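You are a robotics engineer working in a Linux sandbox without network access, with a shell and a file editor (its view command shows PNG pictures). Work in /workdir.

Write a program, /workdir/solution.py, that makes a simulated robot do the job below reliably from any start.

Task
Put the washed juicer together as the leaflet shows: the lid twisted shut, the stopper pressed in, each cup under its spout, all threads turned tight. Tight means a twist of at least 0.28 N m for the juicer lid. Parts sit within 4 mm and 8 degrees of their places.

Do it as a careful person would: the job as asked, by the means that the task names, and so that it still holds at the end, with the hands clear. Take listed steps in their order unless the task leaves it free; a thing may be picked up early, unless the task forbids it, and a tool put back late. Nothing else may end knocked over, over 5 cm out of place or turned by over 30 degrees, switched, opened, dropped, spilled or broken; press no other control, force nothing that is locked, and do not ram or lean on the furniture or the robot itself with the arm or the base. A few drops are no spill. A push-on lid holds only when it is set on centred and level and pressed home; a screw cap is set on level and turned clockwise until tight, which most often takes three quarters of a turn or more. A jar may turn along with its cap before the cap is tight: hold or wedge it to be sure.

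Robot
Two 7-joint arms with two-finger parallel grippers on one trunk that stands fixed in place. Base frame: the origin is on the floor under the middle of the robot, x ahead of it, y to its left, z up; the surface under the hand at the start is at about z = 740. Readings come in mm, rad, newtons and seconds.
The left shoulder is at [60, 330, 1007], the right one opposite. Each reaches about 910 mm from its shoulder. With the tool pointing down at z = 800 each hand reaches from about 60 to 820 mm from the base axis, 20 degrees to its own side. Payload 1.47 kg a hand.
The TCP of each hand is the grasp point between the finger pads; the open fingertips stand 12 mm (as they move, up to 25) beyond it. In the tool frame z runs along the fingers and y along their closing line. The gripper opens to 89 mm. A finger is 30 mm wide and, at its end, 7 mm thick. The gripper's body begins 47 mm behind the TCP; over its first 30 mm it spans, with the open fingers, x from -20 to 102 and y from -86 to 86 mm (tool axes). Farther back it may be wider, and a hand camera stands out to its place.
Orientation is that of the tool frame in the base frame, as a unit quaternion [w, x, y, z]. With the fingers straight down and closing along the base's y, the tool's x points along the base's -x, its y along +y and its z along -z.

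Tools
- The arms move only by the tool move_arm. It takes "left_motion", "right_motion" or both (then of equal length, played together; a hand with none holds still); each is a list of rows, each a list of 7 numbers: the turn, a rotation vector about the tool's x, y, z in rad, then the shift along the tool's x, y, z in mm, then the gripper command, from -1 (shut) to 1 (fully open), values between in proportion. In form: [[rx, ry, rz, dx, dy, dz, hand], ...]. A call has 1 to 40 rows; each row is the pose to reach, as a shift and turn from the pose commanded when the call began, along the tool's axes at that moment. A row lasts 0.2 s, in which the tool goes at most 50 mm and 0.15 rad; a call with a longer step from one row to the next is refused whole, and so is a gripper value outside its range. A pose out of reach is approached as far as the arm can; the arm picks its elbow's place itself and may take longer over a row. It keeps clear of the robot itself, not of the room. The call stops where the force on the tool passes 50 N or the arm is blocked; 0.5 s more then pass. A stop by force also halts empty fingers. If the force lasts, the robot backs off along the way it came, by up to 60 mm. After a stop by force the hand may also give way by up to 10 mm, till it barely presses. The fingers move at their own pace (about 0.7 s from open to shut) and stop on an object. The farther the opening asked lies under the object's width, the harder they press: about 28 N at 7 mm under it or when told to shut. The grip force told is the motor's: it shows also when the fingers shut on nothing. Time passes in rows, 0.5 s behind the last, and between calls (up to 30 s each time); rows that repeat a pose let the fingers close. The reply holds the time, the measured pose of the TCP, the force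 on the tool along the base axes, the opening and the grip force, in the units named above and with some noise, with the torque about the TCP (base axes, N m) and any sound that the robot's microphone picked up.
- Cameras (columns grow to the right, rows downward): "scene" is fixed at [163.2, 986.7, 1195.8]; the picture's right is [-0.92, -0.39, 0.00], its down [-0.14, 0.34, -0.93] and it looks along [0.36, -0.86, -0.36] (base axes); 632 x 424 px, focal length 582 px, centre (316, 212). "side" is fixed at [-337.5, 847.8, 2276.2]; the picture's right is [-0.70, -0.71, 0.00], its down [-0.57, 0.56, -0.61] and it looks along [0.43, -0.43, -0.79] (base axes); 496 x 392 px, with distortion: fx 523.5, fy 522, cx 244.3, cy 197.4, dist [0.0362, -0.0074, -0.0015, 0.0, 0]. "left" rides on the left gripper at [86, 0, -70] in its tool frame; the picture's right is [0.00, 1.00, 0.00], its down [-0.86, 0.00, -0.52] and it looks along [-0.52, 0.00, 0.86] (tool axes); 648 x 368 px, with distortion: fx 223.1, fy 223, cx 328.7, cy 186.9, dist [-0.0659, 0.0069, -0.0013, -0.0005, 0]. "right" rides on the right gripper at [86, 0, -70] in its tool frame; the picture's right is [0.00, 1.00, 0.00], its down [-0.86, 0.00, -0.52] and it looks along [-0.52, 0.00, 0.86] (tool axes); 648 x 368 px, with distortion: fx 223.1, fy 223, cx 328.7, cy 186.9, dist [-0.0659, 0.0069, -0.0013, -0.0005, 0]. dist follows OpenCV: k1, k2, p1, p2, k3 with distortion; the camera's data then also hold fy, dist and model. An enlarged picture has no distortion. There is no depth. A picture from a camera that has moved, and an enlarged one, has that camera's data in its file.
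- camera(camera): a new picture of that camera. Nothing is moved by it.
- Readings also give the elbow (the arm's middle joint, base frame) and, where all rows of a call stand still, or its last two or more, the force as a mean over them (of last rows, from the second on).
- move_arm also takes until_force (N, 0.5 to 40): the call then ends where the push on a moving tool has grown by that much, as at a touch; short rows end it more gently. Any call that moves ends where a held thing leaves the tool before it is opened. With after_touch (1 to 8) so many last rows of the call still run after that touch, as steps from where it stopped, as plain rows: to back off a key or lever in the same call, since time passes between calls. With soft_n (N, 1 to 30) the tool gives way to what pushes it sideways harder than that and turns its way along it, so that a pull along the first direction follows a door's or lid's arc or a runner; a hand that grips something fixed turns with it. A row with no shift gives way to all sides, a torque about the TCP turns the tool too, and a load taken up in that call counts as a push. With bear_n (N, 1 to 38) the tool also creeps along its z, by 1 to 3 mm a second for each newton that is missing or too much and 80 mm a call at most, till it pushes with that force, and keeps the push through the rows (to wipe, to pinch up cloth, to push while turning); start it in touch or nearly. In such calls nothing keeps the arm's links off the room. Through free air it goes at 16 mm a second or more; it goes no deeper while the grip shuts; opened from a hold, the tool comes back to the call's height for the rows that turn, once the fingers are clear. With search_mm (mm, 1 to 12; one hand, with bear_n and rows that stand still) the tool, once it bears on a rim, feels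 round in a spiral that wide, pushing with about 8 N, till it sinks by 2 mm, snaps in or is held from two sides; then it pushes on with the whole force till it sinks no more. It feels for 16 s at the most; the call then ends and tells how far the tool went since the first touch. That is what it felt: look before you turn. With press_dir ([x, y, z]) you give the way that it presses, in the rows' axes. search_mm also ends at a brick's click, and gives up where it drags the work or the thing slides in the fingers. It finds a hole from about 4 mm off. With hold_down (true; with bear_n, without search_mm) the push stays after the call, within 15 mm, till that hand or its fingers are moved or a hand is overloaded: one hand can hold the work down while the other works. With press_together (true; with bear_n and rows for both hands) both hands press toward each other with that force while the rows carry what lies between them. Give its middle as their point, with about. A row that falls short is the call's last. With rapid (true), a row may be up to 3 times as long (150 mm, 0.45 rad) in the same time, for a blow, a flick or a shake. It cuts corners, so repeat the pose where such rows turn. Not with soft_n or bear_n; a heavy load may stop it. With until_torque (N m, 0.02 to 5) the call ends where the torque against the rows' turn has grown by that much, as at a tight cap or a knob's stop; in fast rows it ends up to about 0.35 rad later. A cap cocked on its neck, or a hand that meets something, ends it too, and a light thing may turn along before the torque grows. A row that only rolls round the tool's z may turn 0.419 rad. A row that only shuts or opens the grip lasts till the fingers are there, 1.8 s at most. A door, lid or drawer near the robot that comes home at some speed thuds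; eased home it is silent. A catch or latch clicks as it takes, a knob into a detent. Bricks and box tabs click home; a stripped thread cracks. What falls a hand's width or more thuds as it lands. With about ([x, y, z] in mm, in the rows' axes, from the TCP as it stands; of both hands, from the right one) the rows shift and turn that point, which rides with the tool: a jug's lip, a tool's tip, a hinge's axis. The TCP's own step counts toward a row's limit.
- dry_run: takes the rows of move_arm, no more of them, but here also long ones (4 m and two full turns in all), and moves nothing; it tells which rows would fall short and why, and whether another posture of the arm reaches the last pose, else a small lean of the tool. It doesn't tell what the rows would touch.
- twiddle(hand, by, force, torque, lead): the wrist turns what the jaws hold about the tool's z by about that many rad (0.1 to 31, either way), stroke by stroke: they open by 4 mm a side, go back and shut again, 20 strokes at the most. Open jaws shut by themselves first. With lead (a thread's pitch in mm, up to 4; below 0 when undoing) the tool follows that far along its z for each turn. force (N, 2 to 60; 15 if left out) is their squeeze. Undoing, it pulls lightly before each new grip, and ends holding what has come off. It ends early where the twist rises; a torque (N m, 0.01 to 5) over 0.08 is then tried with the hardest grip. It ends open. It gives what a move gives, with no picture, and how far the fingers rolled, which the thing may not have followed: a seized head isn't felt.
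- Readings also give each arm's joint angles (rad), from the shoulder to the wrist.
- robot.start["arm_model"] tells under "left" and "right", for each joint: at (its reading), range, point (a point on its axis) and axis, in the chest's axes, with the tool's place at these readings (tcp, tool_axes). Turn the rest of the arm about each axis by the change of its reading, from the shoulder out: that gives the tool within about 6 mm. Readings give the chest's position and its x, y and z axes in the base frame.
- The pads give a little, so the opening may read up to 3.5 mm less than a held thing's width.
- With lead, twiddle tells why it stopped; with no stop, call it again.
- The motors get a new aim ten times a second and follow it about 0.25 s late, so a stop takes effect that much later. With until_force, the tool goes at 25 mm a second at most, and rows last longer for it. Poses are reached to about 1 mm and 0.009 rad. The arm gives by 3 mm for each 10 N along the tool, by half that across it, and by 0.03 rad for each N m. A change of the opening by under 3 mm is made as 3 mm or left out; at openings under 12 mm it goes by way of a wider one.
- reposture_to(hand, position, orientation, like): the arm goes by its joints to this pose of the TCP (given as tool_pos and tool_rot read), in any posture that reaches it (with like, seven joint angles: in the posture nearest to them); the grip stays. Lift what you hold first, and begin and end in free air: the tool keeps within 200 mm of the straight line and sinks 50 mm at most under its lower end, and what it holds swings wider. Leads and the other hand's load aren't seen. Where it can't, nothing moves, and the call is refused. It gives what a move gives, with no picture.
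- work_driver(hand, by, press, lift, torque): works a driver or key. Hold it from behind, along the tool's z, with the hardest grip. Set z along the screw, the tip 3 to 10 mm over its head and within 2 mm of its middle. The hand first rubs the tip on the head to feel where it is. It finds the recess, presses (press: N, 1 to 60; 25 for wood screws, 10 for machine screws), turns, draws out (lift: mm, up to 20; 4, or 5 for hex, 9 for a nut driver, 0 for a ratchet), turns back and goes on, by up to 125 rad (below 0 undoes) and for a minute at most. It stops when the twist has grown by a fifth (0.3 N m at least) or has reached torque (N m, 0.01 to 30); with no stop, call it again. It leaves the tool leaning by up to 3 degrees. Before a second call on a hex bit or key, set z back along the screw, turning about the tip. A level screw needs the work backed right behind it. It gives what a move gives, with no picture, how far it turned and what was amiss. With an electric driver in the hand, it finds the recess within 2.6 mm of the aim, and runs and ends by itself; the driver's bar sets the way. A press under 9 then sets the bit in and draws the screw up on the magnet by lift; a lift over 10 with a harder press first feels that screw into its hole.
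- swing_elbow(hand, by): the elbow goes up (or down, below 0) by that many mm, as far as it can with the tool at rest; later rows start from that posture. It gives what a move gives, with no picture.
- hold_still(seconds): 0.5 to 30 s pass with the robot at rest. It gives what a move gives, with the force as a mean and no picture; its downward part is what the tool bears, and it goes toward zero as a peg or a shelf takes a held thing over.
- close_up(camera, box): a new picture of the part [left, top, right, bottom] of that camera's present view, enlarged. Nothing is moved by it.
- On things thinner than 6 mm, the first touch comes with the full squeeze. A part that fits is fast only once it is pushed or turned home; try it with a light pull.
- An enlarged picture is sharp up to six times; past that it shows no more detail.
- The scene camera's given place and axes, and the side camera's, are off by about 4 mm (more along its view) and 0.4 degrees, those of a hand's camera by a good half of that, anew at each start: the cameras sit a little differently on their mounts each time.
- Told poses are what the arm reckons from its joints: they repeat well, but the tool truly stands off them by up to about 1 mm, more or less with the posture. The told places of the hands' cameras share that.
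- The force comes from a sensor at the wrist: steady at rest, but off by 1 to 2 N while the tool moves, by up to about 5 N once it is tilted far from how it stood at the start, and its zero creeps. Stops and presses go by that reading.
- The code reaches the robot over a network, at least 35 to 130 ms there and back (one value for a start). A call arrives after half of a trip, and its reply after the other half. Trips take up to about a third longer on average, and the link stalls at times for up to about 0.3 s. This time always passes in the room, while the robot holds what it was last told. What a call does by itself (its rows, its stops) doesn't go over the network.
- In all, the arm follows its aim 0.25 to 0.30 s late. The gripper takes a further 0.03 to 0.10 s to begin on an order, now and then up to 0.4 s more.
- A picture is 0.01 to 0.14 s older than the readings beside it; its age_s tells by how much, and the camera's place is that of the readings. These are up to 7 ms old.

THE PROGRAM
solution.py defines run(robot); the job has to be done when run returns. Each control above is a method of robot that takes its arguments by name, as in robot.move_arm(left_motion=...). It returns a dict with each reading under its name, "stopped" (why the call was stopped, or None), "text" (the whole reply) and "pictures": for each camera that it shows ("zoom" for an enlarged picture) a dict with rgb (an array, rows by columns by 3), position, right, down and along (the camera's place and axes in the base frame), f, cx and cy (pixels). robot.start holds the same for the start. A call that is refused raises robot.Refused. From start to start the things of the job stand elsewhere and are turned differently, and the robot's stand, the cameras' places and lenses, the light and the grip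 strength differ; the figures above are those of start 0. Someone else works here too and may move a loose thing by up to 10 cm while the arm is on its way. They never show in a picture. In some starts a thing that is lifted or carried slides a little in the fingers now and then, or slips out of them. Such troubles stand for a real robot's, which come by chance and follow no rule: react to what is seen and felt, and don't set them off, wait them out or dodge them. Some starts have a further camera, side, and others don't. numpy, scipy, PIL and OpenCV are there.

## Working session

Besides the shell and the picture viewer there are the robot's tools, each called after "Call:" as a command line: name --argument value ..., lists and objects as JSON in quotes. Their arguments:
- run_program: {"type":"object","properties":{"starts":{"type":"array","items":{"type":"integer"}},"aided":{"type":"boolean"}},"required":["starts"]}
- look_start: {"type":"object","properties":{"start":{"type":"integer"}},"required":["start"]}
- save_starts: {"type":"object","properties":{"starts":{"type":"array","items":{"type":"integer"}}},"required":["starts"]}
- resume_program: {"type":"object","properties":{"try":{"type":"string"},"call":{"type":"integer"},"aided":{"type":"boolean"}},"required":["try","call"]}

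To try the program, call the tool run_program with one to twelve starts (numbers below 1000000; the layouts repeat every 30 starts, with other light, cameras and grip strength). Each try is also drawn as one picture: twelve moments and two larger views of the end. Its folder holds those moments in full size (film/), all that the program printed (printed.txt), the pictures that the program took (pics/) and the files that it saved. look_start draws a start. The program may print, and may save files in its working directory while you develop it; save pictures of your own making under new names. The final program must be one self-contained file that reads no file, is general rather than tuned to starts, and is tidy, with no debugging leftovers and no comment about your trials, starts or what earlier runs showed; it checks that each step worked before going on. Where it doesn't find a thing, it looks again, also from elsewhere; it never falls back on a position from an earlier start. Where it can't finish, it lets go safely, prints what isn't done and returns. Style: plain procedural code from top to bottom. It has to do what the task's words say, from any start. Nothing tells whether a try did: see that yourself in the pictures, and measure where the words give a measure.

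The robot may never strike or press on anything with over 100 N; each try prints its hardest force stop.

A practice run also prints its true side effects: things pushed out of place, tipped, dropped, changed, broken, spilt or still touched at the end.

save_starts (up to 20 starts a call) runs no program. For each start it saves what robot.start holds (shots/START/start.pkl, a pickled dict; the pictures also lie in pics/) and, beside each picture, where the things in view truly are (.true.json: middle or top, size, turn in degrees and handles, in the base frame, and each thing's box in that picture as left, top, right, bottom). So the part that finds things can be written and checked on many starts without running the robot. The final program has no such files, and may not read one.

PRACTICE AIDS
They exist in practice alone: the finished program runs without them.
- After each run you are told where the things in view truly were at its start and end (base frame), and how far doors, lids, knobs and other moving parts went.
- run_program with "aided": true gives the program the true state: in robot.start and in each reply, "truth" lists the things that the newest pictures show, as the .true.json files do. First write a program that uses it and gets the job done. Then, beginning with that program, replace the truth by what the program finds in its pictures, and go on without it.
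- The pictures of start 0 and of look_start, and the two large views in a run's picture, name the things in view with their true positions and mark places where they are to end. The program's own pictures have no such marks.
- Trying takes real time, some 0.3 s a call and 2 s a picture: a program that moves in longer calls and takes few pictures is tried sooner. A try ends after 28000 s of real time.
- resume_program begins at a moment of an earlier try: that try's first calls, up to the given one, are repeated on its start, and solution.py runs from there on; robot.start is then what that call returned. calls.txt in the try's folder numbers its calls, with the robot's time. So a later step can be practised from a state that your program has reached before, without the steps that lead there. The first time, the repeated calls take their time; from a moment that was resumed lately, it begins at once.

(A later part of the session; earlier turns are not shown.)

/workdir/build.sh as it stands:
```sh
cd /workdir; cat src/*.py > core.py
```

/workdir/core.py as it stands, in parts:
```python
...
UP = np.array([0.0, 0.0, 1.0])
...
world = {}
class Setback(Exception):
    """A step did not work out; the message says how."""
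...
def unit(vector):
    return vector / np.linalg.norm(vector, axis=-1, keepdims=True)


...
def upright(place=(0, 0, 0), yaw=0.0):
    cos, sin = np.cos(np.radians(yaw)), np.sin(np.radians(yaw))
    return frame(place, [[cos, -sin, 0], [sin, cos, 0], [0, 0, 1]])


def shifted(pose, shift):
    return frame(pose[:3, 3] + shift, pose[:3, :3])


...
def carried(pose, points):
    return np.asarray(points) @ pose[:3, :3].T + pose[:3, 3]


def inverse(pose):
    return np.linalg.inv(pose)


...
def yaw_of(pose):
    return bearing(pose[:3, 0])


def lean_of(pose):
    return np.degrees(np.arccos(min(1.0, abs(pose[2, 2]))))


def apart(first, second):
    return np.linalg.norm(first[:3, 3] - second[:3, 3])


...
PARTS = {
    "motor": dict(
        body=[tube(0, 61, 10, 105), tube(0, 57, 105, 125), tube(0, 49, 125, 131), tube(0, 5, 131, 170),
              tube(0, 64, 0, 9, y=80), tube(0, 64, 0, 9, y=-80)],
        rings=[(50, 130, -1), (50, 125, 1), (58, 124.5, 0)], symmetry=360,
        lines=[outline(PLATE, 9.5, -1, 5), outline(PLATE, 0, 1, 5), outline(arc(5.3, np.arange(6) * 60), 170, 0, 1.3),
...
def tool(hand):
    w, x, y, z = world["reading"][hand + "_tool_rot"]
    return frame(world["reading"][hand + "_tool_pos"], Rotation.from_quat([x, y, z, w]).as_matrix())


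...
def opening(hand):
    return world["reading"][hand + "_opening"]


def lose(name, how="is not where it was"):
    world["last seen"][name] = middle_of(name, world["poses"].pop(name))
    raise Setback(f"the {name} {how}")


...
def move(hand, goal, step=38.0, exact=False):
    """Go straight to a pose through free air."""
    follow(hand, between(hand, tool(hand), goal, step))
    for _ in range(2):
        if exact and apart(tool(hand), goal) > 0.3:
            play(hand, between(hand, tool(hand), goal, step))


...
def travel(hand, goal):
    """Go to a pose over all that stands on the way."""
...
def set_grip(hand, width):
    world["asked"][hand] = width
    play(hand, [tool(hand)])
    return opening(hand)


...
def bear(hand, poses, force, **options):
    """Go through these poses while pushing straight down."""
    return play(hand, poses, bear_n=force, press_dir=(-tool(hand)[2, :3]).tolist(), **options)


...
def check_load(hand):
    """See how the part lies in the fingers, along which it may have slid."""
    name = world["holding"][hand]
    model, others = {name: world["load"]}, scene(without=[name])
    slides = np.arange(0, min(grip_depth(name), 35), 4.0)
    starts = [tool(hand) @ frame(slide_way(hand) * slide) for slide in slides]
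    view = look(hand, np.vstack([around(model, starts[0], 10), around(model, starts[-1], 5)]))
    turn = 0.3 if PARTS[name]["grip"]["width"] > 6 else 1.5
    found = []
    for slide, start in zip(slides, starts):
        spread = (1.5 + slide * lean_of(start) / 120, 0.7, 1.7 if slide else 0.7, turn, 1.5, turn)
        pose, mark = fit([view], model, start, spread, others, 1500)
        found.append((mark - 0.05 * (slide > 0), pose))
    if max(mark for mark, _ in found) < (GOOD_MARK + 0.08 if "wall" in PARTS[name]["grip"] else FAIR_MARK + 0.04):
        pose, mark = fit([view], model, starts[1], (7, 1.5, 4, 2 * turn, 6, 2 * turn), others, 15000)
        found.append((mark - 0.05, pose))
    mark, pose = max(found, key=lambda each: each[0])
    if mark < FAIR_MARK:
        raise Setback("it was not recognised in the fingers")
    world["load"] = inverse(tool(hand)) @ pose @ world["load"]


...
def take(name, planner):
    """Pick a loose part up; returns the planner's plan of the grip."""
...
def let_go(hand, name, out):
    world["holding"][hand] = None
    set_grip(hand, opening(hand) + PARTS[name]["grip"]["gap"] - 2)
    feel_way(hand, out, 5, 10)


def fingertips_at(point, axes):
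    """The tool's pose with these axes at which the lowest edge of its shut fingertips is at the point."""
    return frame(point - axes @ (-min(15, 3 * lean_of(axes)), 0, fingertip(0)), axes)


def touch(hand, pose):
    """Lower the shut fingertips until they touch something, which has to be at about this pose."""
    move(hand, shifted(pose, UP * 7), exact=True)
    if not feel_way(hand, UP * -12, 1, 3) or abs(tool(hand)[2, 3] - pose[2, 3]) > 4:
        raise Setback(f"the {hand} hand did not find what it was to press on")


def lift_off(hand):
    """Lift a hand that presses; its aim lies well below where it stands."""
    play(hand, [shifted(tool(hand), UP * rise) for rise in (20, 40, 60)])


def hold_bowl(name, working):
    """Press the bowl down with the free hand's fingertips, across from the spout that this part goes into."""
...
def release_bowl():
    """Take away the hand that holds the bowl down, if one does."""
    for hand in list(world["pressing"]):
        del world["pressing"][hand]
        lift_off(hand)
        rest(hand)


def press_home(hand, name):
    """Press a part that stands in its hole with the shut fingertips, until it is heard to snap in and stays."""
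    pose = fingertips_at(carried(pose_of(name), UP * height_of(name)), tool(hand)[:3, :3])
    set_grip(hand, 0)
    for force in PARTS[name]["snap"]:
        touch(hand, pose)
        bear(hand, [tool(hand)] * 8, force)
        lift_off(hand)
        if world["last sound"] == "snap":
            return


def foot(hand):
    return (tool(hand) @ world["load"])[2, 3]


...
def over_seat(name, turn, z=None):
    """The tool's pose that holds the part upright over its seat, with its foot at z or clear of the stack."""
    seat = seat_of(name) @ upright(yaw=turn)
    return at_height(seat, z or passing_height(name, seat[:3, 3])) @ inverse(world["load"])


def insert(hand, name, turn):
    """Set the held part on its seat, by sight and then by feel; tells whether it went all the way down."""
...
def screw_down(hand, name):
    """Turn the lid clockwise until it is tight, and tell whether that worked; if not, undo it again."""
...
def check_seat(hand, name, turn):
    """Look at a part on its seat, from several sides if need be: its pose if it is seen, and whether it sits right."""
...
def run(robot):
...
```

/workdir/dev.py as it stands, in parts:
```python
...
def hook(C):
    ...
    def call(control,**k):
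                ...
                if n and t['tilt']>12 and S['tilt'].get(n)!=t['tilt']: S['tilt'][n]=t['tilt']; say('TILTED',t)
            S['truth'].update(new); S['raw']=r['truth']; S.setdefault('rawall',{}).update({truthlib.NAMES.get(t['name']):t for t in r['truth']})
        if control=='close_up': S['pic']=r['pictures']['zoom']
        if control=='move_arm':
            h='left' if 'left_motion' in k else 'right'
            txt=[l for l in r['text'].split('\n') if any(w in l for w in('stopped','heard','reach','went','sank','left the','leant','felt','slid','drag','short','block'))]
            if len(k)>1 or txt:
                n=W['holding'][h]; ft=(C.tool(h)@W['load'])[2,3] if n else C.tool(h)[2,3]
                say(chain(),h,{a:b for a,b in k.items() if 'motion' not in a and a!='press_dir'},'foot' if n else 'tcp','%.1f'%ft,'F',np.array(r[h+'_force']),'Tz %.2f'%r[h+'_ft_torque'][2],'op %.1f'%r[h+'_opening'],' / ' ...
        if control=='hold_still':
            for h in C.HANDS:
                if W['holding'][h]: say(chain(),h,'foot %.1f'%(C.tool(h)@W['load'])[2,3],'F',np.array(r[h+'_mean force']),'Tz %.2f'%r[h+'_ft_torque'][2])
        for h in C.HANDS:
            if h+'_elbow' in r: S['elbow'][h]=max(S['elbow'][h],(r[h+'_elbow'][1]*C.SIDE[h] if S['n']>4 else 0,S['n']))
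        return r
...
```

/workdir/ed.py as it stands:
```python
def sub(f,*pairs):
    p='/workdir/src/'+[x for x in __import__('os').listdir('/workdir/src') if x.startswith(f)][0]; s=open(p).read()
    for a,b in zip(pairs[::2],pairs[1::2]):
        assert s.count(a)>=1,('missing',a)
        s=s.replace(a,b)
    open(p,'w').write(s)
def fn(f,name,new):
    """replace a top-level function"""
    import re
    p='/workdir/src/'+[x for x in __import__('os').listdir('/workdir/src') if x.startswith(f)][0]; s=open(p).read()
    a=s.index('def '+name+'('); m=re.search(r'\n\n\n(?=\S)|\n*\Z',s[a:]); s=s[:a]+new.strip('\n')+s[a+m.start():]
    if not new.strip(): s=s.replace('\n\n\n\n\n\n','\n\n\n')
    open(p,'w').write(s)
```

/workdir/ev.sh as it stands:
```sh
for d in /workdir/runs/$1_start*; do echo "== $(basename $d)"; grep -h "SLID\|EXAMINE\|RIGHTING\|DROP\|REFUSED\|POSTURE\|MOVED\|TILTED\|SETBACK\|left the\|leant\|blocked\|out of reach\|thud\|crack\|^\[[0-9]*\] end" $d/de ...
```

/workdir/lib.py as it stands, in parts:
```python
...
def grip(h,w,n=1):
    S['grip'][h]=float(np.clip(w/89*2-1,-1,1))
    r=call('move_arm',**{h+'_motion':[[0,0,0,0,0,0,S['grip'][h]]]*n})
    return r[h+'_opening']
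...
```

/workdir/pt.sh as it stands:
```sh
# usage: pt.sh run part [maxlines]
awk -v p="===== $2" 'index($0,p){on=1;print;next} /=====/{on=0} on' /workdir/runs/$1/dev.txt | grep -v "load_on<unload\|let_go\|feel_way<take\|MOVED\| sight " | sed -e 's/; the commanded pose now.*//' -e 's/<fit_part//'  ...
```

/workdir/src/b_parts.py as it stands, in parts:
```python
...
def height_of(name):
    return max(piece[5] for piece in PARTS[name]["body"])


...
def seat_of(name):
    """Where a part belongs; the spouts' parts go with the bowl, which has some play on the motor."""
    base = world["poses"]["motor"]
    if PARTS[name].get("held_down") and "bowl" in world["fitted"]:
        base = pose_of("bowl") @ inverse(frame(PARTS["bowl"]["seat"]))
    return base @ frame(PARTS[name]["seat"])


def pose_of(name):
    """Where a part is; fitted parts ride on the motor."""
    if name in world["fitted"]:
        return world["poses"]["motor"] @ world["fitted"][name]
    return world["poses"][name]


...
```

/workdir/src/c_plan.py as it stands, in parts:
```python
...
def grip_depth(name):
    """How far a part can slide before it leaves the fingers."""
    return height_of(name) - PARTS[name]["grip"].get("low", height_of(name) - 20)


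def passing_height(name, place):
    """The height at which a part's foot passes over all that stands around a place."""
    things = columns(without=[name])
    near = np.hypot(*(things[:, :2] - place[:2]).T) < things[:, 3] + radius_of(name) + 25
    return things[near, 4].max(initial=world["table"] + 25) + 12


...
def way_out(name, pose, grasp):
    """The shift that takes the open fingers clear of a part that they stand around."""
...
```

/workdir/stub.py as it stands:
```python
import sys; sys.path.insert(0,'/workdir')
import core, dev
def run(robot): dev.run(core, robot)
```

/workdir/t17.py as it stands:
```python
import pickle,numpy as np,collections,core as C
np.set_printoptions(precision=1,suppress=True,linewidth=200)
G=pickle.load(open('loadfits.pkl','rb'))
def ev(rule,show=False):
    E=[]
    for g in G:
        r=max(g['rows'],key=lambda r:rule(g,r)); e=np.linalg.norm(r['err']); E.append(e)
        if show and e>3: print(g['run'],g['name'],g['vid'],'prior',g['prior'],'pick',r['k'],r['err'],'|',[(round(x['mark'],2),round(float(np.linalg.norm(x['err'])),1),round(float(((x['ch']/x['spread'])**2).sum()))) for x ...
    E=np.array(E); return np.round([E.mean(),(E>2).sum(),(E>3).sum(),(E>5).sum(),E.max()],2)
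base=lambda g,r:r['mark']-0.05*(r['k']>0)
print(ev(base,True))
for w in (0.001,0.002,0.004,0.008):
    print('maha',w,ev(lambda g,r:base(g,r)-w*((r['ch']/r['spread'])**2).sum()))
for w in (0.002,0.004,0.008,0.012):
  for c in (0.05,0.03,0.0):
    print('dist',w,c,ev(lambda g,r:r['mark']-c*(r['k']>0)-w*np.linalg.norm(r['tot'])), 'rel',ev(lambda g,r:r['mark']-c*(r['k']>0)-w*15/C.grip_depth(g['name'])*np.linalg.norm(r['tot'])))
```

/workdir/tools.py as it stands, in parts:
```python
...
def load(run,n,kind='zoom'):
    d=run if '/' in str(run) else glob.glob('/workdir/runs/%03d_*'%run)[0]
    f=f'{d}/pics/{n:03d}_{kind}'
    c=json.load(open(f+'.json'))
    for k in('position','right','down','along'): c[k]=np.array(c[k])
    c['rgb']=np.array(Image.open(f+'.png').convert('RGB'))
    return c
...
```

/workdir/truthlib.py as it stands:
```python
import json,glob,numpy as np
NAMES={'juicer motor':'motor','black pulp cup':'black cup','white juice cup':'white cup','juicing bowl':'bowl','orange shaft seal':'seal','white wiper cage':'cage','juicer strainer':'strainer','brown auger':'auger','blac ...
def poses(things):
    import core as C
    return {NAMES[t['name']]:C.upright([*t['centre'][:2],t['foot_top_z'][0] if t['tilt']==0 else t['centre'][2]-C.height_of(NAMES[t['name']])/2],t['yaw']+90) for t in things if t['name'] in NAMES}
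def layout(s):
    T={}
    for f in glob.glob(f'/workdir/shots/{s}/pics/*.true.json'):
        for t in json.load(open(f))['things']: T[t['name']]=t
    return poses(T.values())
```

```bash
cd /workdir && cat > t18.py <<'E'
import pickle,glob,numpy as np,sys,truthlib,core as C
np.set_printoptions(precision=1,suppress=True,linewidth=200)
for f in sorted(glob.glob('runs/%s_start*/log.pkl'%sys.argv[1])):
    D=pickle.load(open(f,'rb')); n=sys.argv[2]; out=[]
    def tr(L,n):
        t=[t for t in L['raw'] or [] if truthlib.NAMES.get(t['name'])==n]; return (np.array(t[0]['centre']),t[0]['tilt']) if t else (np.zeros(3),0)
    held=[L for L in D['log'] if n in L['holding'].values()]
    if not held: continue
    L=held[-1]; h=[k for k,v in L['holding'].items() if v==n][0]; T=L['tool'][h]; c,tilt=tr(L,n); m=tr(L,'bowl')[0]
    side=C.unit((T[:3,3]+T[:3,2]*20-c)[:2])
    x=[x for x in D['fits'] if x['who']=='check_seat' and n in x['model']][-1]; L2=D['log'][x['ids'][-1]]
    c2,t2=tr(L2,n); E=D['log'][-1]; ce,te=tr(E,n); be=tr(E,'bowl')[0]
    print(f[5:-8],'tilt of tool %.0f'%C.lean_of(T),'held',(c-m)[:2],tilt,'side',side,'| seated',(c2-tr(L2,'bowl')[0])[:2],t2,'along side %.1f'%((c2-tr(L2,'bowl')[0])[:2]@side),'| end',(ce-be)[:2],te,'%.1f'%np.linalg.norm((ce-be)[:2]),'vs motor %.1f'%np.linalg.norm((ce-tr(E,'motor')[0])[:2]))
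E
python t18.py 032 strainer; python t18.py 020 strainer; p(){ awk -v a="===== $2" '/=====/{p=index($0,a)} p' runs/$1/dev.txt | grep -v "plan \|check_load.*mark" | sed "s/; the commanded pose.*//; s/<fit_part//" | cut -c1-${3:-200}; }; p 032_start26 strainer
```

```text
032_start11 tilt of tool 15 held [2. 0.] 0 side [ 0.2 -1. ] | seated [ 1. -3.] 0 along side 3.2 | end [ 1. -3.] 0 3.2 vs motor 3.0
032_start13 tilt of tool 0 held [-1.  0.] 0 side [-0.9  0.5] | seated [-2.  1.] 0 along side 2.2 | end [-2.  1.] 0 2.2 vs motor 2.2
032_start17 tilt of tool 7 held [-5. -4.] 2 side [ 0. -1.] | seated [-1. -2.] 0 along side 2.0 | end [ 0. -2.] 0 2.0 vs motor 2.2
032_start22 tilt of tool 0 held [-2.  1.] 1 side [-1.   0.2] | seated [-2.  1.] 0 along side 2.1 | end [-2.  1.] 0 2.2 vs motor 2.0
032_start23 tilt of tool 0 held [0. 1.] 0 side [-1.   0.2] | seated [-2.  1.] 0 along side 2.2 | end [-2.  1.] 0 2.2 vs motor 2.2
032_start24 tilt of tool 0 held [-1. -1.] 0 side [ 0.5 -0.9] | seated [ 1. -2.] 0 along side 2.2 | end [ 1. -1.] 0 1.4 vs motor 2.8
032_start25 tilt of tool 0 held [1. 1.] 0 side [-0.8  0.6] | seated [0. 1.] 0 along side 0.6 | end [0. 1.] 0 1.0 vs motor 1.4
032_start26 tilt of tool 0 held [ 1. -1.] 0 side [ 0.1 -1. ] | seated [ 0. -3.] 0 along side 3.0 | end [ 1. -3.] 0 3.2 vs motor 4.1
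032_start27 tilt of tool 5 held [ 1. -2.] 0 side [-0.1 -1. ] | seated [ 0. -2.] 0 along side 2.0 | end [-1. -2.] 0 2.2 vs motor 3.0
032_start28 tilt of tool 21 held [-2.  2.] 0 side [-0.9  0.4] | seated [-2.  2.] 0 along side 2.7 | end [-2.  2.] 0 2.8 vs motor 1.4
032_start29 tilt of tool 1 held [0. 1.] 0 side [ 0.5 -0.9] | seated [ 1. -1.] 0 along side 1.4 | end [ 2. -1.] 0 2.2 vs motor 3.2
032_start8 tilt of tool 0 held [ 1. -1.] 0 side [ 0.1 -1. ] | seated [ 0. -2.] 0 along side 2.0 | end [ 0. -2.] 0 2.0 vs motor 2.0
020_start10 tilt of tool 15 held [0. 0.] 0 side [ 0.3 -1. ] | seated [ 0. -3.] 0 along side 2.9 | end [-1. -2.] 0 2.2 vs motor 2.2
020_start11 tilt of tool 15 held [ 0. -1.] 0 side [ 0.2 -1. ] | seated [ 1. -1.] 0 along side 1.2 | end [ 1. -1.] 0 1.4 vs motor 2.2
020_start12 tilt of tool 0 held [2. 0.] 0 side [ 0.5 -0.9] | seated [1. 1.] 0 along side -0.3 | end [1. 0.] 0 1.0 vs motor 2.0
020_start13 tilt of tool 1 held [1. 1.] 0 side [-0.9  0.5] | seated [1. 1.] 0 along side -0.4 | end [1. 0.] 0 1.0 vs motor 1.0
020_start14 tilt of tool 1 held [0. 1.] 1 side [-0.9  0.4] | seated [0. 1.] 0 along side 0.4 | end [-1.  0.] 0 1.0 vs motor 0.0
020_start15 tilt of tool 1 held [0. 0.] 0 side [-0.2 -1. ] | seated [1. 0.] 0 along side -0.2 | end [1. 1.] 0 1.4 vs motor 1.4
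020_start16 tilt of tool 0 held [0. 0.] 0 side [ 0.1 -1. ] | seated [1. 1.] 0 along side -0.9 | end [1. 1.] 0 1.4 vs motor 1.0
020_start17 tilt of tool 10 held [ 2. -2.] 0 side [ 0. -1.] | seated [ 1. -1.] 0 along side 1.0 | end [ 1. -1.] 0 1.4 vs motor 2.2
020_start18 tilt of tool 11 held [-3.  2.] 1 side [-0.9  0.4] | seated [-2.  1.] 0 along side 2.2 | end [-1.  1.] 0 1.4 vs motor 2.0
020_start19 tilt of tool 0 held [ 1. -1.] 0 side [ 0.2 -1. ] | seated [0. 0.] 0 along side 0.0 | end [0. 0.] 0 0.0 vs motor 0.0
020_start20 tilt of tool 10 held [ -6. -12.] 9 side [-0.8  0.5] | seated [-2.  2.] 0 along side 2.8 | end [-2.  1.] 0 2.2 vs motor 2.0
020_start21 tilt of tool 10 held [ 1. -1.] 1 side [ 0. -1.] | seated [1. 1.] 0 along side -1.0 | end [1. 1.] 0 1.4 vs motor 1.4
[382] ===== strainer t=525 wall 743
[387] #133 sight strainer mark 0.74 chg [-1.  -0.7 -0.4  0.   0.   0. ] err [-0.5 -0.3 -0.8] yaw 0.0 lean 0.0
[391] #134 take strainer mark 0.73 chg [0.1 0.3 0.6 0.  0.  0. ] err [-0.5 -0.  -0.2] yaw 0.0 lean 0.0
[395] feel_way<take right {'until_force': 6} tcp 826.4 F [-0.7 -0.4  0.6] Tz 0.02 op 18.0 
[403] #140 find_stack motor mark 0.57 chg [-0.2  0.4  0.   0.   0.  -0.1] err [-0.1 -1.1 -0.4] yaw -0.4 lean 0.0
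[404] #141 find_stack motor mark 0.62 chg [ 0.3 -0.1  0.   0.   0.   0.1] err [ 0.2 -1.2 -0.4] yaw -0.3 lean 0.0
[411] load_on<insert right foot 945.9 F [-0.7 -0.3 -0.1] Tz 0.01
[412] feel_way<insert right {'until_force': 3} foot 887.5 F [-0.7  0.1  0. ] Tz 0.02 op 4.8 
[413] feel_way<insert right {'until_force': 3} foot 883.5 F [-0.6  0.   1.3] Tz 0.02 op 4.8 stopped in row 6 (right hand): touch
[414] load_on<unload<insert right foot 883.5 F [-0.6 -0.1  1.1] Tz 0.02
[416] feel_way<let_go right {'until_force': 10} tcp 998.1 F [-0.8 -0.2  0.9] Tz 0.01 op 16.7 
[419] #147 find_stack motor mark 0.49 chg [ 0.1 -0.1  0.   0.   0.  -0.1] err [ 0.3 -1.2 -0.4] yaw -0.4 lean 0.0
[420] #148 find_stack motor mark 0.43 chg [-0.  -0.3  0.   0.   0.   0. ] err [ 0.3 -1.5 -0.4] yaw -0.4 lean 0.0
[420] #149 check_seat strainer mark 0.66 chg [-0.5 -2.8 -0.3 -0.5  0.5 -0. ] err [ 0.4 -1.  -0.7] yaw -1.6 lean 0.7
```

```bash
cd /workdir && cat > e11.py <<'E'
from ed import *
fn('g','press_home','''def press_home(hand, name):
    """Press a part that stands in its hole with the shut fingertips, until it is heard to snap in and stays.

    The hand gives way sideways, since a part that is dragged askew does not snap.
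    """
    pose = fingertips_at(carried(pose_of(name), UP * height_of(name)), tool(hand)[:3, :3])
    set_grip(hand, 0)
    for force in PARTS[name]["snap"]:
        touch(hand, pose)
        bear(hand, [tool(hand)] * 12, force, soft_n=1)
        lift_off(hand)
        if world["last sound"] == "snap":
            return
''')
fn('g','fit_part','''def settle(hand):
    """Let the held part sink onto its seat, and centre it there with another grip."""
    width, world["holding"][hand] = opening(hand), None
    set_grip(hand, width + 8)
    set_grip(hand, 0)


def fit_part(name):
    """Take a part, fit it on its seat and see that it sits there."""
    part, plan = PARTS[name], take(name, plan_grip)
    hand, gripped = plan["hand"], world["load"]
    if part.get("held_down"):
        outward = unit((seat_of(name) - pose_of("bowl"))[:3, 3] * (1, 1, 0))
        travel(hand, shifted(over_seat(name, plan["turn"]), outward * 50 + UP * 15))
        hold_bowl(name, hand)
    for _ in range(3):
        if insert(hand, name, plan["turn"]) and ("thread" not in part or screw_down(hand, name)):
            break
        move(hand, shifted(tool(hand), UP * (passing_height(name, seat_of(name)[:3, 3]) - foot(hand))), step=5)
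        world["load"] = gripped
    else:
        raise Setback("it would not go in")
    world["poses"][name] = pose = tool(hand) @ world["load"]
    if part.get("nested"):
        settle(hand)
    let_go(hand, name, way_out(name, pose, inverse(world["load"])))
    if "snap" in part:
        press_home(hand, name)
    release_bowl()
    turn = yaw_of(pose) - yaw_of(seat_of(name))
    pose, seated = check_seat(hand, name, turn)
    felt_home = "thread" in part or "snap" in part and world["last sound"] == "snap"
    if felt_home and not seated:
        pose, seated = seat_of(name) @ upright(yaw=turn), True
    if pose is None:
        lose(name)
    world["poses"][name] = pose
    if not seated or "snap" in part and not felt_home:
        raise Setback("it does not sit right")
    world["fitted"][name] = inverse(world["poses"]["motor"]) @ pose
''')
sub('f','''        found.append((mark - 0.05 * (slide > 0), pose))
''','''        found.append((mark - 0.03 * (slide > 0) - 0.08 * apart(pose, starts[0]) / grip_depth(name), pose))
''')
E
python e11.py; sh build.sh; cat > t19.py <<'E'
exec(open('t17.py').read().split("base=")[0])
print(ev(lambda g,r:r['mark']-(0.05 if r['wide'] else 0.03*(r['k']>0)+0.08*np.linalg.norm(r['tot'])/C.grip_depth(g['name']))))
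import collections
M=collections.defaultdict(list)
for g in G: M[g['name']].append(max(r['mark']-(0.05 if r['wide'] else 0.03*(r['k']>0)+0.08*np.linalg.norm(r['tot'])/C.grip_depth(g['name'])) for r in g['rows']))
for k,v in M.items(): print(k,len(v),np.round(np.sort(v)[:6],2).tolist())
E
python t19.py
```

```text
[  1.4 109.   29.    5.   14.8]
black cup 56 [0.54, 0.55, 0.56, 0.57, 0.58, 0.58]
white cup 56 [0.55, 0.57, 0.59, 0.59, 0.6, 0.61]
bowl 58 [0.4, 0.41, 0.41, 0.42, 0.42, 0.42]
seal 56 [0.3, 0.35, 0.36, 0.36, 0.36, 0.37]
stopper 56 [0.54, 0.57, 0.57, 0.57, 0.58, 0.59]
gate 56 [0.33, 0.34, 0.34, 0.35, 0.37, 0.37]
cage 54 [0.52, 0.53, 0.53, 0.54, 0.55, 0.57]
strainer 50 [0.31, 0.5, 0.51, 0.53, 0.53, 0.54]
auger 60 [0.37, 0.37, 0.37, 0.38, 0.38, 0.39]
lid 50 [0.42, 0.48, 0.48, 0.49, 0.49, 0.49]
hopper 53 [0.64, 0.64, 0.67, 0.68, 0.68, 0.68]
pusher 50 [0.31, 0.31, 0.34, 0.35, 0.36, 0.36]
```

```bash
cd /workdir && cp stub.py solution.py && sed -i "s/print(\"Not done/print(\"Not done/" core.py && python - <<'E'
s=open('dev.py').read()
s=s.replace("t.replace('the force on the tool changed by as much as was asked','touch').replace(\"; the commanded pose now lies on the row's line, as far along as the hand has come\",'')[:260] for t in txt))","t.replace('the force on the tool changed by as much as was asked','touch').split('; the commanded pose')[0][:200] for t in sorted(txt,key=lambda t:'heard' not in t)))")
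open('dev.py','w').write(s)
E
cat > chk.py <<'E'
"""Check a pasted-free result: final truth from log.pkl of an aided run."""
import pickle,glob,numpy as np,sys,truthlib
Z={'black cup':800,'white cup':800,'bowl':898,'seal':881,'stopper':905,'gate':907,'cage':909,'strainer':915,'auger':927,'lid':975,'hopper':1034,'pusher':1024}
E
```

```text
(no output)
```

Call:
run_program --starts '[27,26,11,1,2,3,5,6,7,9]' --aided true

```text
start 27: the program ran to its end; ended at 938 s after 683 calls; force stops 0; side effects: none; picture: runs/035_start27/film.png
truly, at the start (base frame, mm): juicer motor middle [656.0, 5.0, 825.0], turned -93.0 degrees; black pulp cup middle [488.0, 233.0, 794.0], turned -90.0 degrees; white juice cup middle [486.0, -400.0, 794.0], turned -90.0 degrees; juicing bowl middle [700.0, 325.0, 777.0], turned -90.0 degrees; orange shaft seal middle [606.0, -205.0, 748.0], turned -90.0 degrees; white wiper cage middle [708.0, -232.0, 776.0], turned -90.0 degrees; juicer strainer middle [711.0, -380.0, 782.0], turned -90.0 degrees; brown auger middle [586.0, 255.0, 784.0], turned -90.0 degrees; black hopper middle [505.0, -230.0, 765.0], turned -90.0 degrees; red pusher middle [590.0, -400.0, 790.0], turned -90.0 degrees; orange pulp gate middle [563.0, -327.0, 762.0], turned -90.0 degrees; juicer lid middle [518.0, 388.0, 798.0], turned -90.0 degrees; orange juice stopper middle [596.0, -270.0, 757.0], turned -90.0 degrees; green tray middle [608.0, -305.0, 748.0], turned -90.0 degrees; tea towel middle [200.0, -675.0, 999.0], its own corners [[416.0, -669.0, 847.0], [-3.0, -663.0, 833.0], [-12.0, -682.0, 852.0], [395.0, -691.0, 835.0]], 6% lying open
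truly, at the end (base frame, mm): juicer motor middle [656.0, 5.0, 825.0], turned -93.0 degrees; black pulp cup middle [663.0, 109.0, 800.0], turned -139.0 degrees; white juice cup middle [651.0, -99.0, 800.0], turned -18.0 degrees; juicing bowl middle [656.0, 4.0, 898.0], turned -94.0 degrees; orange shaft seal middle [656.0, 5.0, 881.0], turned -81.0 degrees; white wiper cage middle [655.0, 5.0, 909.0], turned -92.0 degrees; juicer strainer middle [656.0, 5.0, 915.0], turned -18.0 degrees; brown auger middle [656.0, 5.0, 927.0], turned -92.0 degrees; black hopper middle [655.0, 4.0, 1034.0], turned -49.0 degrees; red pusher middle [654.0, 5.0, 1024.0], turned -3.0 degrees; orange pulp gate middle [662.0, 103.0, 907.0], turned -94.0 degrees; juicer lid middle [656.0, 4.0, 975.0], turned 99.0 degrees; orange juice stopper middle [650.0, -93.0, 905.0], turned -63.0 degrees; tea towel middle [200.0, -675.0, 999.0], its own corners [[416.0, -669.0, 847.0], [-3.0, -663.0, 833.0], [-12.0, -682.0, 852.0], [395.0, -691.0, 835.0]], 6% lying open
The juicer is put together.

start 26: the program ran to its end; ended at 931 s after 651 calls; force stops 0; side effects: none; picture: runs/035_start26/film.png
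truly, at the start (base frame, mm): juicer motor middle [542.0, 104.0, 825.0], turned -81.0 degrees; black pulp cup middle [384.0, 329.0, 794.0], turned -91.0 degrees; white juice cup middle [386.0, -300.0, 794.0], turned -90.0 degrees; juicing bowl middle [597.0, 418.0, 777.0], turned -91.0 degrees; orange shaft seal middle [506.0, -105.0, 748.0], turned -90.0 degrees; white wiper cage middle [608.0, -132.0, 776.0], turned -90.0 degrees; juicer strainer middle [611.0, -280.0, 782.0], turned -90.0 degrees; brown auger middle [483.0, 350.0, 784.0], turned -91.0 degrees; black hopper middle [405.0, -130.0, 765.0], turned -90.0 degrees; red pusher middle [490.0, -300.0, 790.0], turned -90.0 degrees; orange pulp gate middle [463.0, -227.0, 762.0], turned -90.0 degrees; juicer lid middle [416.0, 483.0, 798.0], turned -91.0 degrees; orange juice stopper middle [496.0, -170.0, 757.0], turned -90.0 degrees; green tray middle [508.0, -205.0, 748.0], turned -90.0 degrees
truly, at the end (base frame, mm): juicer motor middle [542.0, 104.0, 825.0], turned -81.0 degrees; black pulp cup middle [527.0, 207.0, 800.0], turned -141.0 degrees; white juice cup middle [558.0, 0.0, 800.0], turned -22.0 degrees; juicing bowl middle [543.0, 103.0, 898.0], turned -83.0 degrees; orange shaft seal middle [543.0, 103.0, 881.0], turned -57.0 degrees; white wiper cage middle [543.0, 102.0, 909.0], turned -81.0 degrees; juicer strainer middle [544.0, 103.0, 915.0], turned -84.0 degrees; brown auger middle [542.0, 104.0, 927.0], turned -89.0 degrees; black hopper middle [543.0, 103.0, 1034.0], turned -98.0 degrees; red pusher middle [543.0, 104.0, 1024.0], turned -97.0 degrees; orange pulp gate middle [531.0, 201.0, 907.0], turned -83.0 degrees; juicer lid middle [543.0, 103.0, 975.0], turned 48.0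 degrees; orange juice stopper middle [555.0, 6.0, 905.0], turned -66.0 degrees; tea towel middle [100.0, -575.0, 999.0], its own corners [[315.0, -569.0, 847.0], [-103.0, -563.0, 833.0], [-112.0, -582.0, 852.0], [295.0, -591.0, 835.0]], 6% lying open
The juicer is put together.

start 11: the program ran to its end; ended at 911 s after 675 calls; force stops 0; side effects: none; picture: runs/035_start11/film.png
truly, at the start (base frame, mm): juicer motor middle [644.0, 101.0, 825.0], turned -92.0 degrees; black pulp cup middle [488.0, 333.0, 794.0], turned -90.0 degrees; white juice cup middle [486.0, -300.0, 794.0], turned -90.0 degrees; juicing bowl middle [700.0, 425.0, 777.0], turned -90.0 degrees; orange shaft seal middle [606.0, -105.0, 748.0], turned -90.0 degrees; white wiper cage middle [708.0, -132.0, 776.0], turned -90.0 degrees; juicer strainer middle [711.0, -280.0, 782.0], turned -90.0 degrees; brown auger middle [586.0, 355.0, 784.0], turned -90.0 degrees; black hopper middle [505.0, -130.0, 765.0], turned -90.0 degrees; red pusher middle [590.0, -300.0, 790.0], turned -90.0 degrees; orange pulp gate middle [563.0, -227.0, 762.0], turned -90.0 degrees; juicer lid middle [518.0, 488.0, 798.0], turned -90.0 degrees; orange juice stopper middle [596.0, -170.0, 757.0], turned -90.0 degrees; blue tray middle [608.0, 425.0, 746.0], turned -90.0 degrees; green tray middle [608.0, -205.0, 748.0], turned -90.0 degrees; tea towel middle [200.0, -575.0, 999.0], its own corners [[415.0, -569.0, 847.0], [-3.0, -563.0, 833.0], [-12.0, -582.0, 852.0], [395.0, -591.0, 835.0]], 6% lying open
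truly, at the end (base frame, mm): juicer motor middle [645.0, 101.0, 825.0], turned -92.0 degrees; black pulp cup middle [649.0, 204.0, 800.0], turned -153.0 degrees; white juice cup middle [640.0, -3.0, 800.0], turned -33.0 degrees; juicing bowl middle [644.0, 101.0, 898.0], turned -93.0 degrees; orange shaft seal middle [644.0, 101.0, 881.0], turned -124.0 degrees; white wiper cage middle [645.0, 101.0, 909.0], turned -93.0 degrees; juicer strainer middle [645.0, 101.0, 915.0], turned -95.0 degrees; brown auger middle [645.0, 101.0, 927.0], turned -90.0 degrees; black hopper middle [644.0, 102.0, 1034.0], turned -48.0 degrees; red pusher middle [644.0, 101.0, 1024.0], turned -18.0 degrees; orange pulp gate middle [650.0, 200.0, 907.0], turned -93.0 degrees; juicer lid middle [644.0, 101.0, 975.0], turned 66.0 degrees; orange juice stopper middle [639.0, 4.0, 905.0], turned -75.0 degrees; tea towel middle [200.0, -575.0, 999.0], its own corners [[415.0, -569.0, 847.0], [-3.0, -563.0, 833.0], [-12.0, -582.0, 852.0], [395.0, -591.0, 835.0]], 6% lying open
The juicer is put together.

start 1: the program ran to its end; ended at 522 s after 417 calls; force stops 0; side effects: juicer bowl is still touched; juicer gate is still touched; picture: runs/035_start1/film.png
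truly, at the start (base frame, mm): juicer motor middle [652.0, 21.0, 825.0], turned -93.0 degrees; black pulp cup middle [488.0, 233.0, 794.0], turned -90.0 degrees; white juice cup middle [486.0, -400.0, 794.0], turned -90.0 degrees; juicing bowl middle [700.0, 325.0, 777.0], turned -90.0 degrees; orange shaft seal middle [606.0, -205.0, 748.0], turned -90.0 degrees; white wiper cage middle [708.0, -232.0, 776.0], turned -90.0 degrees; juicer strainer middle [711.0, -380.0, 782.0], turned -90.0 degrees; brown auger middle [586.0, 255.0, 784.0], turned -90.0 degrees; black hopper middle [505.0, -230.0, 765.0], turned -90.0 degrees; red pusher middle [590.0, -400.0, 790.0], turned -90.0 degrees; orange pulp gate middle [563.0, -327.0, 762.0], turned -90.0 degrees; juicer lid middle [518.0, 388.0, 798.0], turned -90.0 degrees; orange juice stopper middle [596.0, -270.0, 757.0], turned -90.0 degrees; green tray middle [608.0, -305.0, 748.0], turned -90.0 degrees
truly, at the end (base frame, mm): juicer motor middle [652.0, 21.0, 825.0], turned -93.0 degrees; black pulp cup middle [656.0, 125.0, 800.0], turned -138.0 degrees; white juice cup middle [647.0, -84.0, 800.0], turned -18.0 degrees; juicing bowl middle [653.0, 20.0, 899.0], turned -92.0 degrees; orange shaft seal middle [653.0, 20.0, 883.0], turned -65.0 degrees; white wiper cage middle [708.0, -232.0, 776.0], turned -90.0 degrees; juicer strainer middle [711.0, -380.0, 782.0], turned -90.0 degrees; brown auger middle [586.0, 255.0, 784.0], turned -90.0 degrees; black hopper middle [505.0, -230.0, 765.0], turned -90.0 degrees; red pusher middle [590.0, -400.0, 790.0], turned -90.0 degrees; orange pulp gate middle [640.0, 32.0, 971.0], turned -92.0 degrees; juicer lid middle [518.0, 388.0, 798.0], turned -90.0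 degrees; orange juice stopper middle [650.0, -78.0, 904.0], turned -76.0 degrees; green tray middle [608.0, -305.0, 748.0], turned -90.0 degrees; blue tray middle [608.0, 325.0, 746.0], turned -90.0 degrees; juicer leaflet middle [944.0, 283.0, 873.0], turned -95.0 degrees
gate: it would not go in
gate: the left arm did not get where it was sent
gate: the left arm did not get where it was sent
gate: the left arm did not get where it was sent
gate: the left arm did not get where it was sent
gate: the left arm did not get where it was sent
gate: the left arm did not get where it was sent
gate: the left arm did not get where it was sent
clearing the hands: the left arm did not get where it was sent
clearing the hands: the left arm did not get where it was sent
Not done: gate, cage, strainer, auger, lid, hopper, pusher

start 2: the program ran to its end; ended at 947 s after 680 calls; force stops 0; side effects: none; picture: runs/035_start2/film.png
truly, at the start (base frame, mm): juicer motor middle [549.0, 118.0, 825.0], turned -88.0 degrees; black pulp cup middle [388.0, 333.0, 794.0], turned -90.0 degrees; white juice cup middle [386.0, -300.0, 794.0], turned -90.0 degrees; juicing bowl middle [600.0, 425.0, 777.0], turned -90.0 degrees; orange shaft seal middle [506.0, -105.0, 748.0], turned -90.0 degrees; white wiper cage middle [608.0, -132.0, 776.0], turned -90.0 degrees; juicer strainer middle [611.0, -280.0, 782.0], turned -90.0 degrees; brown auger middle [486.0, 355.0, 784.0], turned -90.0 degrees; black hopper middle [405.0, -130.0, 765.0], turned -90.0 degrees; red pusher middle [490.0, -300.0, 790.0], turned -90.0 degrees; orange pulp gate middle [463.0, -227.0, 762.0], turned -90.0 degrees; juicer lid middle [418.0, 488.0, 798.0], turned -90.0 degrees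; orange juice stopper middle [496.0, -170.0, 757.0], turned -90.0 degrees; green tray middle [508.0, -205.0, 748.0], turned -90.0 degrees; blue tray middle [508.0, 425.0, 746.0], turned -90.0 degrees
truly, at the end (base frame, mm): juicer motor middle [550.0, 118.0, 825.0], turned -88.0 degrees; black pulp cup middle [545.0, 222.0, 800.0], turned -149.0 degrees; white juice cup middle [553.0, 14.0, 800.0], turned -28.0 degrees; juicing bowl middle [549.0, 118.0, 898.0], turned -88.0 degrees; orange shaft seal middle [550.0, 118.0, 881.0], turned -43.0 degrees; white wiper cage middle [549.0, 118.0, 909.0], turned -88.0 degrees; juicer strainer middle [549.0, 119.0, 915.0], turned -87.0 degrees; brown auger middle [550.0, 119.0, 927.0], turned -88.0 degrees; black hopper middle [549.0, 117.0, 1034.0], turned -73.0 degrees; red pusher middle [550.0, 116.0, 1024.0], turned -101.0 degrees; orange pulp gate middle [546.0, 217.0, 907.0], turned -88.0 degrees; juicer lid middle [549.0, 118.0, 975.0], turned 45.0 degrees; orange juice stopper middle [553.0, 20.0, 905.0], turned -71.0 degrees; tea towel middle [100.0, -575.0, 999.0], its own corners [[316.0, -569.0, 847.0], [-103.0, -563.0, 833.0], [-112.0, -582.0, 852.0], [295.0, -591.0, 835.0]], 6% lying open
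The juicer is put together.

start 3: the program ran to its end; ended at 1106 s after 771 calls; force stops 0; side effects: none; picture: runs/035_start3/film.png
truly, at the start (base frame, mm): juicer motor middle [544.0, 48.0, 825.0], turned -87.0 degrees; black pulp cup middle [397.0, 277.0, 794.0], turned -87.0 degrees; white juice cup middle [386.0, -350.0, 794.0], turned -90.0 degrees; juicing bowl middle [604.0, 380.0, 777.0], turned -87.0 degrees; orange shaft seal middle [506.0, -155.0, 748.0], turned -90.0 degrees; white wiper cage middle [608.0, -182.0, 776.0], turned -90.0 degrees; juicer strainer middle [611.0, -330.0, 782.0], turned -90.0 degrees; brown auger middle [494.0, 304.0, 784.0], turned -87.0 degrees; black hopper middle [405.0, -180.0, 765.0], turned -90.0 degrees; red pusher middle [490.0, -350.0, 790.0], turned -90.0 degrees; orange pulp gate middle [463.0, -277.0, 762.0], turned -90.0 degrees; juicer lid middle [419.0, 433.0, 798.0], turned -87.0 degrees; orange juice stopper middle [496.0, -220.0, 757.0], turned -90.0 degrees; green tray middle [508.0, -255.0, 748.0], turned -90.0 degrees; blue tray middle [512.0, 375.0, 746.0], turned -87.0 degrees
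truly, at the end (base frame, mm): juicer motor middle [544.0, 48.0, 825.0], turned -87.0 degrees; black pulp cup middle [538.0, 153.0, 800.0], turned -129.0 degrees; white juice cup middle [550.0, -55.0, 800.0], turned -27.0 degrees; juicing bowl middle [545.0, 47.0, 898.0], turned -87.0 degrees; orange shaft seal middle [545.0, 48.0, 881.0], turned -64.0 degrees; white wiper cage middle [545.0, 47.0, 909.0], turned -87.0 degrees; juicer strainer middle [546.0, 47.0, 915.0], turned -55.0 degrees; brown auger middle [545.0, 48.0, 927.0], turned -87.0 degrees; black hopper middle [545.0, 47.0, 1034.0], turned -71.0 degrees; red pusher middle [546.0, 46.0, 1024.0], turned -70.0 degrees; orange pulp gate middle [539.0, 147.0, 907.0], turned -87.0 degrees; juicer lid middle [545.0, 47.0, 975.0], turned 66.0 degrees; orange juice stopper middle [551.0, -50.0, 905.0], turned -72.0 degrees; tea towel middle [100.0, -625.0, 999.0], its own corners [[316.0, -619.0, 847.0], [-103.0, -613.0, 833.0], [-112.0, -632.0, 852.0], [295.0, -641.0, 835.0]], 6% lying open
bowl: the bowl slipped out of the fingers
strainer: the strainer is not where it was
The juicer is put together.

start 5: the program ran to its end; ended at 953 s after 688 calls; force stops 0; side effects: none; picture: runs/035_start5/film.png
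truly, at the start (base frame, mm): juicer motor middle [651.0, 103.0, 825.0], turned -92.0 degrees; black pulp cup middle [489.0, 326.0, 794.0], turned -92.0 degrees; white juice cup middle [486.0, -300.0, 794.0], turned -90.0 degrees; juicing bowl middle [704.0, 410.0, 777.0], turned -92.0 degrees; orange shaft seal middle [606.0, -105.0, 748.0], turned -90.0 degrees; white wiper cage middle [708.0, -132.0, 776.0], turned -90.0 degrees; juicer strainer middle [711.0, -280.0, 782.0], turned -90.0 degrees; brown auger middle [588.0, 344.0, 784.0], turned -92.0 degrees; black hopper middle [505.0, -130.0, 765.0], turned -90.0 degrees; red pusher middle [590.0, -300.0, 790.0], turned -90.0 degrees; orange pulp gate middle [563.0, -227.0, 762.0], turned -90.0 degrees; juicer lid middle [525.0, 480.0, 798.0], turned -92.0 degrees; orange juice stopper middle [596.0, -170.0, 757.0], turned -90.0 degrees; green tray middle [608.0, -205.0, 748.0], turned -90.0 degrees
truly, at the end (base frame, mm): juicer motor middle [651.0, 102.0, 825.0], turned -92.0 degrees; black pulp cup middle [655.0, 206.0, 800.0], turned -155.0 degrees; white juice cup middle [648.0, -1.0, 800.0], turned -32.0 degrees; juicing bowl middle [652.0, 102.0, 898.0], turned -93.0 degrees; orange shaft seal middle [652.0, 102.0, 881.0], turned -120.0 degrees; white wiper cage middle [652.0, 102.0, 909.0], turned -92.0 degrees; juicer strainer middle [652.0, 102.0, 915.0], turned -94.0 degrees; brown auger middle [651.0, 102.0, 927.0], turned -92.0 degrees; black hopper middle [653.0, 103.0, 1034.0], turned -48.0 degrees; red pusher middle [653.0, 103.0, 1024.0], turned -18.0 degrees; orange pulp gate middle [658.0, 200.0, 907.0], turned -93.0 degrees; juicer lid middle [652.0, 102.0, 975.0], turned 66.0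 degrees; orange juice stopper middle [646.0, 4.0, 905.0], turned -77.0 degrees; tea towel middle [200.0, -575.0, 999.0], its own corners [[416.0, -569.0, 847.0], [-3.0, -563.0, 833.0], [-12.0, -582.0, 852.0], [395.0, -591.0, 835.0]], 6% lying open
The juicer is put together.

start 6: the program ran to its end; ended at 931 s after 708 calls; force stops 0; side effects: none; picture: runs/035_start6/film.png
truly, at the start (base frame, mm): juicer motor middle [646.0, 104.0, 825.0], turned -99.0 degrees; black pulp cup middle [475.0, 329.0, 794.0], turned -90.0 degrees; white juice cup middle [486.0, -300.0, 794.0], turned -90.0 degrees; juicing bowl middle [687.0, 421.0, 777.0], turned -90.0 degrees; orange shaft seal middle [606.0, -105.0, 748.0], turned -90.0 degrees; white wiper cage middle [708.0, -132.0, 776.0], turned -90.0 degrees; juicer strainer middle [711.0, -280.0, 782.0], turned -90.0 degrees; brown auger middle [573.0, 351.0, 784.0], turned -90.0 degrees; black hopper middle [505.0, -130.0, 765.0], turned -90.0 degrees; red pusher middle [590.0, -300.0, 790.0], turned -90.0 degrees; orange pulp gate middle [563.0, -227.0, 762.0], turned -90.0 degrees; juicer lid middle [505.0, 484.0, 798.0], turned -90.0 degrees; orange juice stopper middle [596.0, -170.0, 757.0], turned -90.0 degrees; green tray middle [608.0, -205.0, 748.0], turned -90.0 degrees
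truly, at the end (base frame, mm): juicer motor middle [647.0, 104.0, 825.0], turned -99.0 degrees; black pulp cup middle [662.0, 206.0, 800.0], turned -159.0 degrees; white juice cup middle [632.0, 2.0, 800.0], turned -39.0 degrees; juicing bowl middle [646.0, 104.0, 898.0], turned -100.0 degrees; orange shaft seal middle [646.0, 104.0, 881.0], turned -119.0 degrees; white wiper cage middle [646.0, 105.0, 909.0], turned -100.0 degrees; juicer strainer middle [646.0, 106.0, 915.0], turned -26.0 degrees; brown auger middle [646.0, 104.0, 927.0], turned -94.0 degrees; black hopper middle [646.0, 104.0, 1034.0], turned -40.0 degrees; red pusher middle [646.0, 105.0, 1024.0], turned -4.0 degrees; orange pulp gate middle [664.0, 201.0, 907.0], turned -100.0 degrees; juicer lid middle [646.0, 104.0, 975.0], turned 60.0 degrees; orange juice stopper middle [629.0, 7.0, 905.0], turned -66.0 degrees; tea towel middle [200.0, -575.0, 999.0], its own corners [[416.0, -569.0, 847.0], [-3.0, -563.0, 833.0], [-12.0, -582.0, 852.0], [395.0, -591.0, 835.0]], 6% lying open
The juicer is put together.

start 7: the program ran to its end; ended at 987 s after 689 calls; force stops 0; side effects: none; picture: runs/035_start7/film.png
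truly, at the start (base frame, mm): juicer motor middle [646.0, 14.0, 825.0], turned -85.0 degrees; black pulp cup middle [492.0, 231.0, 794.0], turned -91.0 degrees; white juice cup middle [486.0, -400.0, 794.0], turned -90.0 degrees; juicing bowl middle [705.0, 320.0, 777.0], turned -91.0 degrees; orange shaft seal middle [606.0, -205.0, 748.0], turned -90.0 degrees; white wiper cage middle [708.0, -232.0, 776.0], turned -90.0 degrees; juicer strainer middle [711.0, -380.0, 782.0], turned -90.0 degrees; brown auger middle [590.0, 252.0, 784.0], turned -91.0 degrees; black hopper middle [505.0, -230.0, 765.0], turned -90.0 degrees; red pusher middle [590.0, -400.0, 790.0], turned -90.0 degrees; orange pulp gate middle [563.0, -327.0, 762.0], turned -90.0 degrees; juicer lid middle [524.0, 386.0, 798.0], turned -91.0 degrees; orange juice stopper middle [596.0, -270.0, 757.0], turned -90.0 degrees; blue tray middle [613.0, 322.0, 746.0], turned -91.0 degrees; green tray middle [608.0, -305.0, 748.0], turned -90.0 degrees
truly, at the end (base frame, mm): juicer motor middle [646.0, 14.0, 825.0], turned -85.0 degrees; black pulp cup middle [639.0, 117.0, 800.0], turned -131.0 degrees; white juice cup middle [656.0, -91.0, 800.0], turned -10.0 degrees; juicing bowl middle [647.0, 14.0, 898.0], turned -84.0 degrees; orange shaft seal middle [647.0, 13.0, 881.0], turned -57.0 degrees; white wiper cage middle [646.0, 14.0, 909.0], turned -85.0 degrees; juicer strainer middle [647.0, 14.0, 915.0], turned -8.0 degrees; brown auger middle [647.0, 14.0, 927.0], turned -85.0 degrees; black hopper middle [648.0, 15.0, 1034.0], turned -41.0 degrees; red pusher middle [648.0, 14.0, 1024.0], turned 1.0 degrees; orange pulp gate middle [636.0, 113.0, 907.0], turned -84.0 degrees; juicer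 lid middle [647.0, 14.0, 975.0], turned 109.0 degrees; orange juice stopper middle [657.0, -84.0, 905.0], turned -67.0 degrees; tea towel middle [200.0, -675.0, 999.0], its own corners [[416.0, -669.0, 847.0], [-3.0, -663.0, 833.0], [-12.0, -682.0, 852.0], [395.0, -691.0, 835.0]], 6% lying open
The juicer is put together.

start 9: the program ran to its end; ended at 1066 s after 736 calls; force stops 0; side effects: none; picture: runs/035_start9/film.png
truly, at the start (base frame, mm): juicer motor middle [546.0, 21.0, 825.0], turned -92.0 degrees; black pulp cup middle [388.0, 233.0, 794.0], turned -90.0 degrees; white juice cup middle [386.0, -400.0, 794.0], turned -90.0 degrees; juicing bowl middle [600.0, 325.0, 777.0], turned -90.0 degrees; orange shaft seal middle [506.0, -205.0, 748.0], turned -90.0 degrees; white wiper cage middle [608.0, -232.0, 776.0], turned -90.0 degrees; juicer strainer middle [611.0, -380.0, 782.0], turned -90.0 degrees; brown auger middle [486.0, 255.0, 784.0], turned -90.0 degrees; black hopper middle [405.0, -230.0, 765.0], turned -90.0 degrees; red pusher middle [490.0, -400.0, 790.0], turned -90.0 degrees; orange pulp gate middle [463.0, -327.0, 762.0], turned -90.0 degrees; juicer lid middle [418.0, 388.0, 798.0], turned -90.0 degrees; orange juice stopper middle [496.0, -270.0, 757.0], turned -90.0 degrees; green tray middle [508.0, -305.0, 748.0], turned -90.0 degrees; blue tray middle [508.0, 325.0, 746.0], turned -90.0 degrees; juicer leaflet middle [804.0, 290.0, 873.0], turned -94.0 degrees
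truly, at the end (base frame, mm): juicer motor middle [546.0, 21.0, 825.0], turned -92.0 degrees; black pulp cup middle [551.0, 126.0, 800.0], turned -137.0 degrees; white juice cup middle [542.0, -82.0, 800.0], turned -17.0 degrees; juicing bowl middle [547.0, 21.0, 898.0], turned -91.0 degrees; orange shaft seal middle [547.0, 21.0, 881.0], turned -51.0 degrees; white wiper cage middle [547.0, 22.0, 909.0], turned -94.0 degrees; juicer strainer middle [548.0, 22.0, 915.0], turned -46.0 degrees; brown auger middle [547.0, 21.0, 927.0], turned -92.0 degrees; black hopper middle [548.0, 21.0, 1034.0], turned -71.0 degrees; red pusher middle [548.0, 20.0, 1024.0], turned -20.0 degrees; orange pulp gate middle [549.0, 120.0, 907.0], turned -91.0 degrees; juicer lid middle [547.0, 21.0, 975.0], turned 54.0 degrees; orange juice stopper middle [545.0, -77.0, 905.0], turned -76.0 degrees; tea towel middle [100.0, -675.0, 999.0], its own corners [[316.0, -669.0, 847.0], [-103.0, -663.0, 833.0], [-112.0, -682.0, 852.0], [295.0, -691.0, 835.0]], 6% lying open
auger: the auger slipped out of the fingers
The juicer is put together.
```

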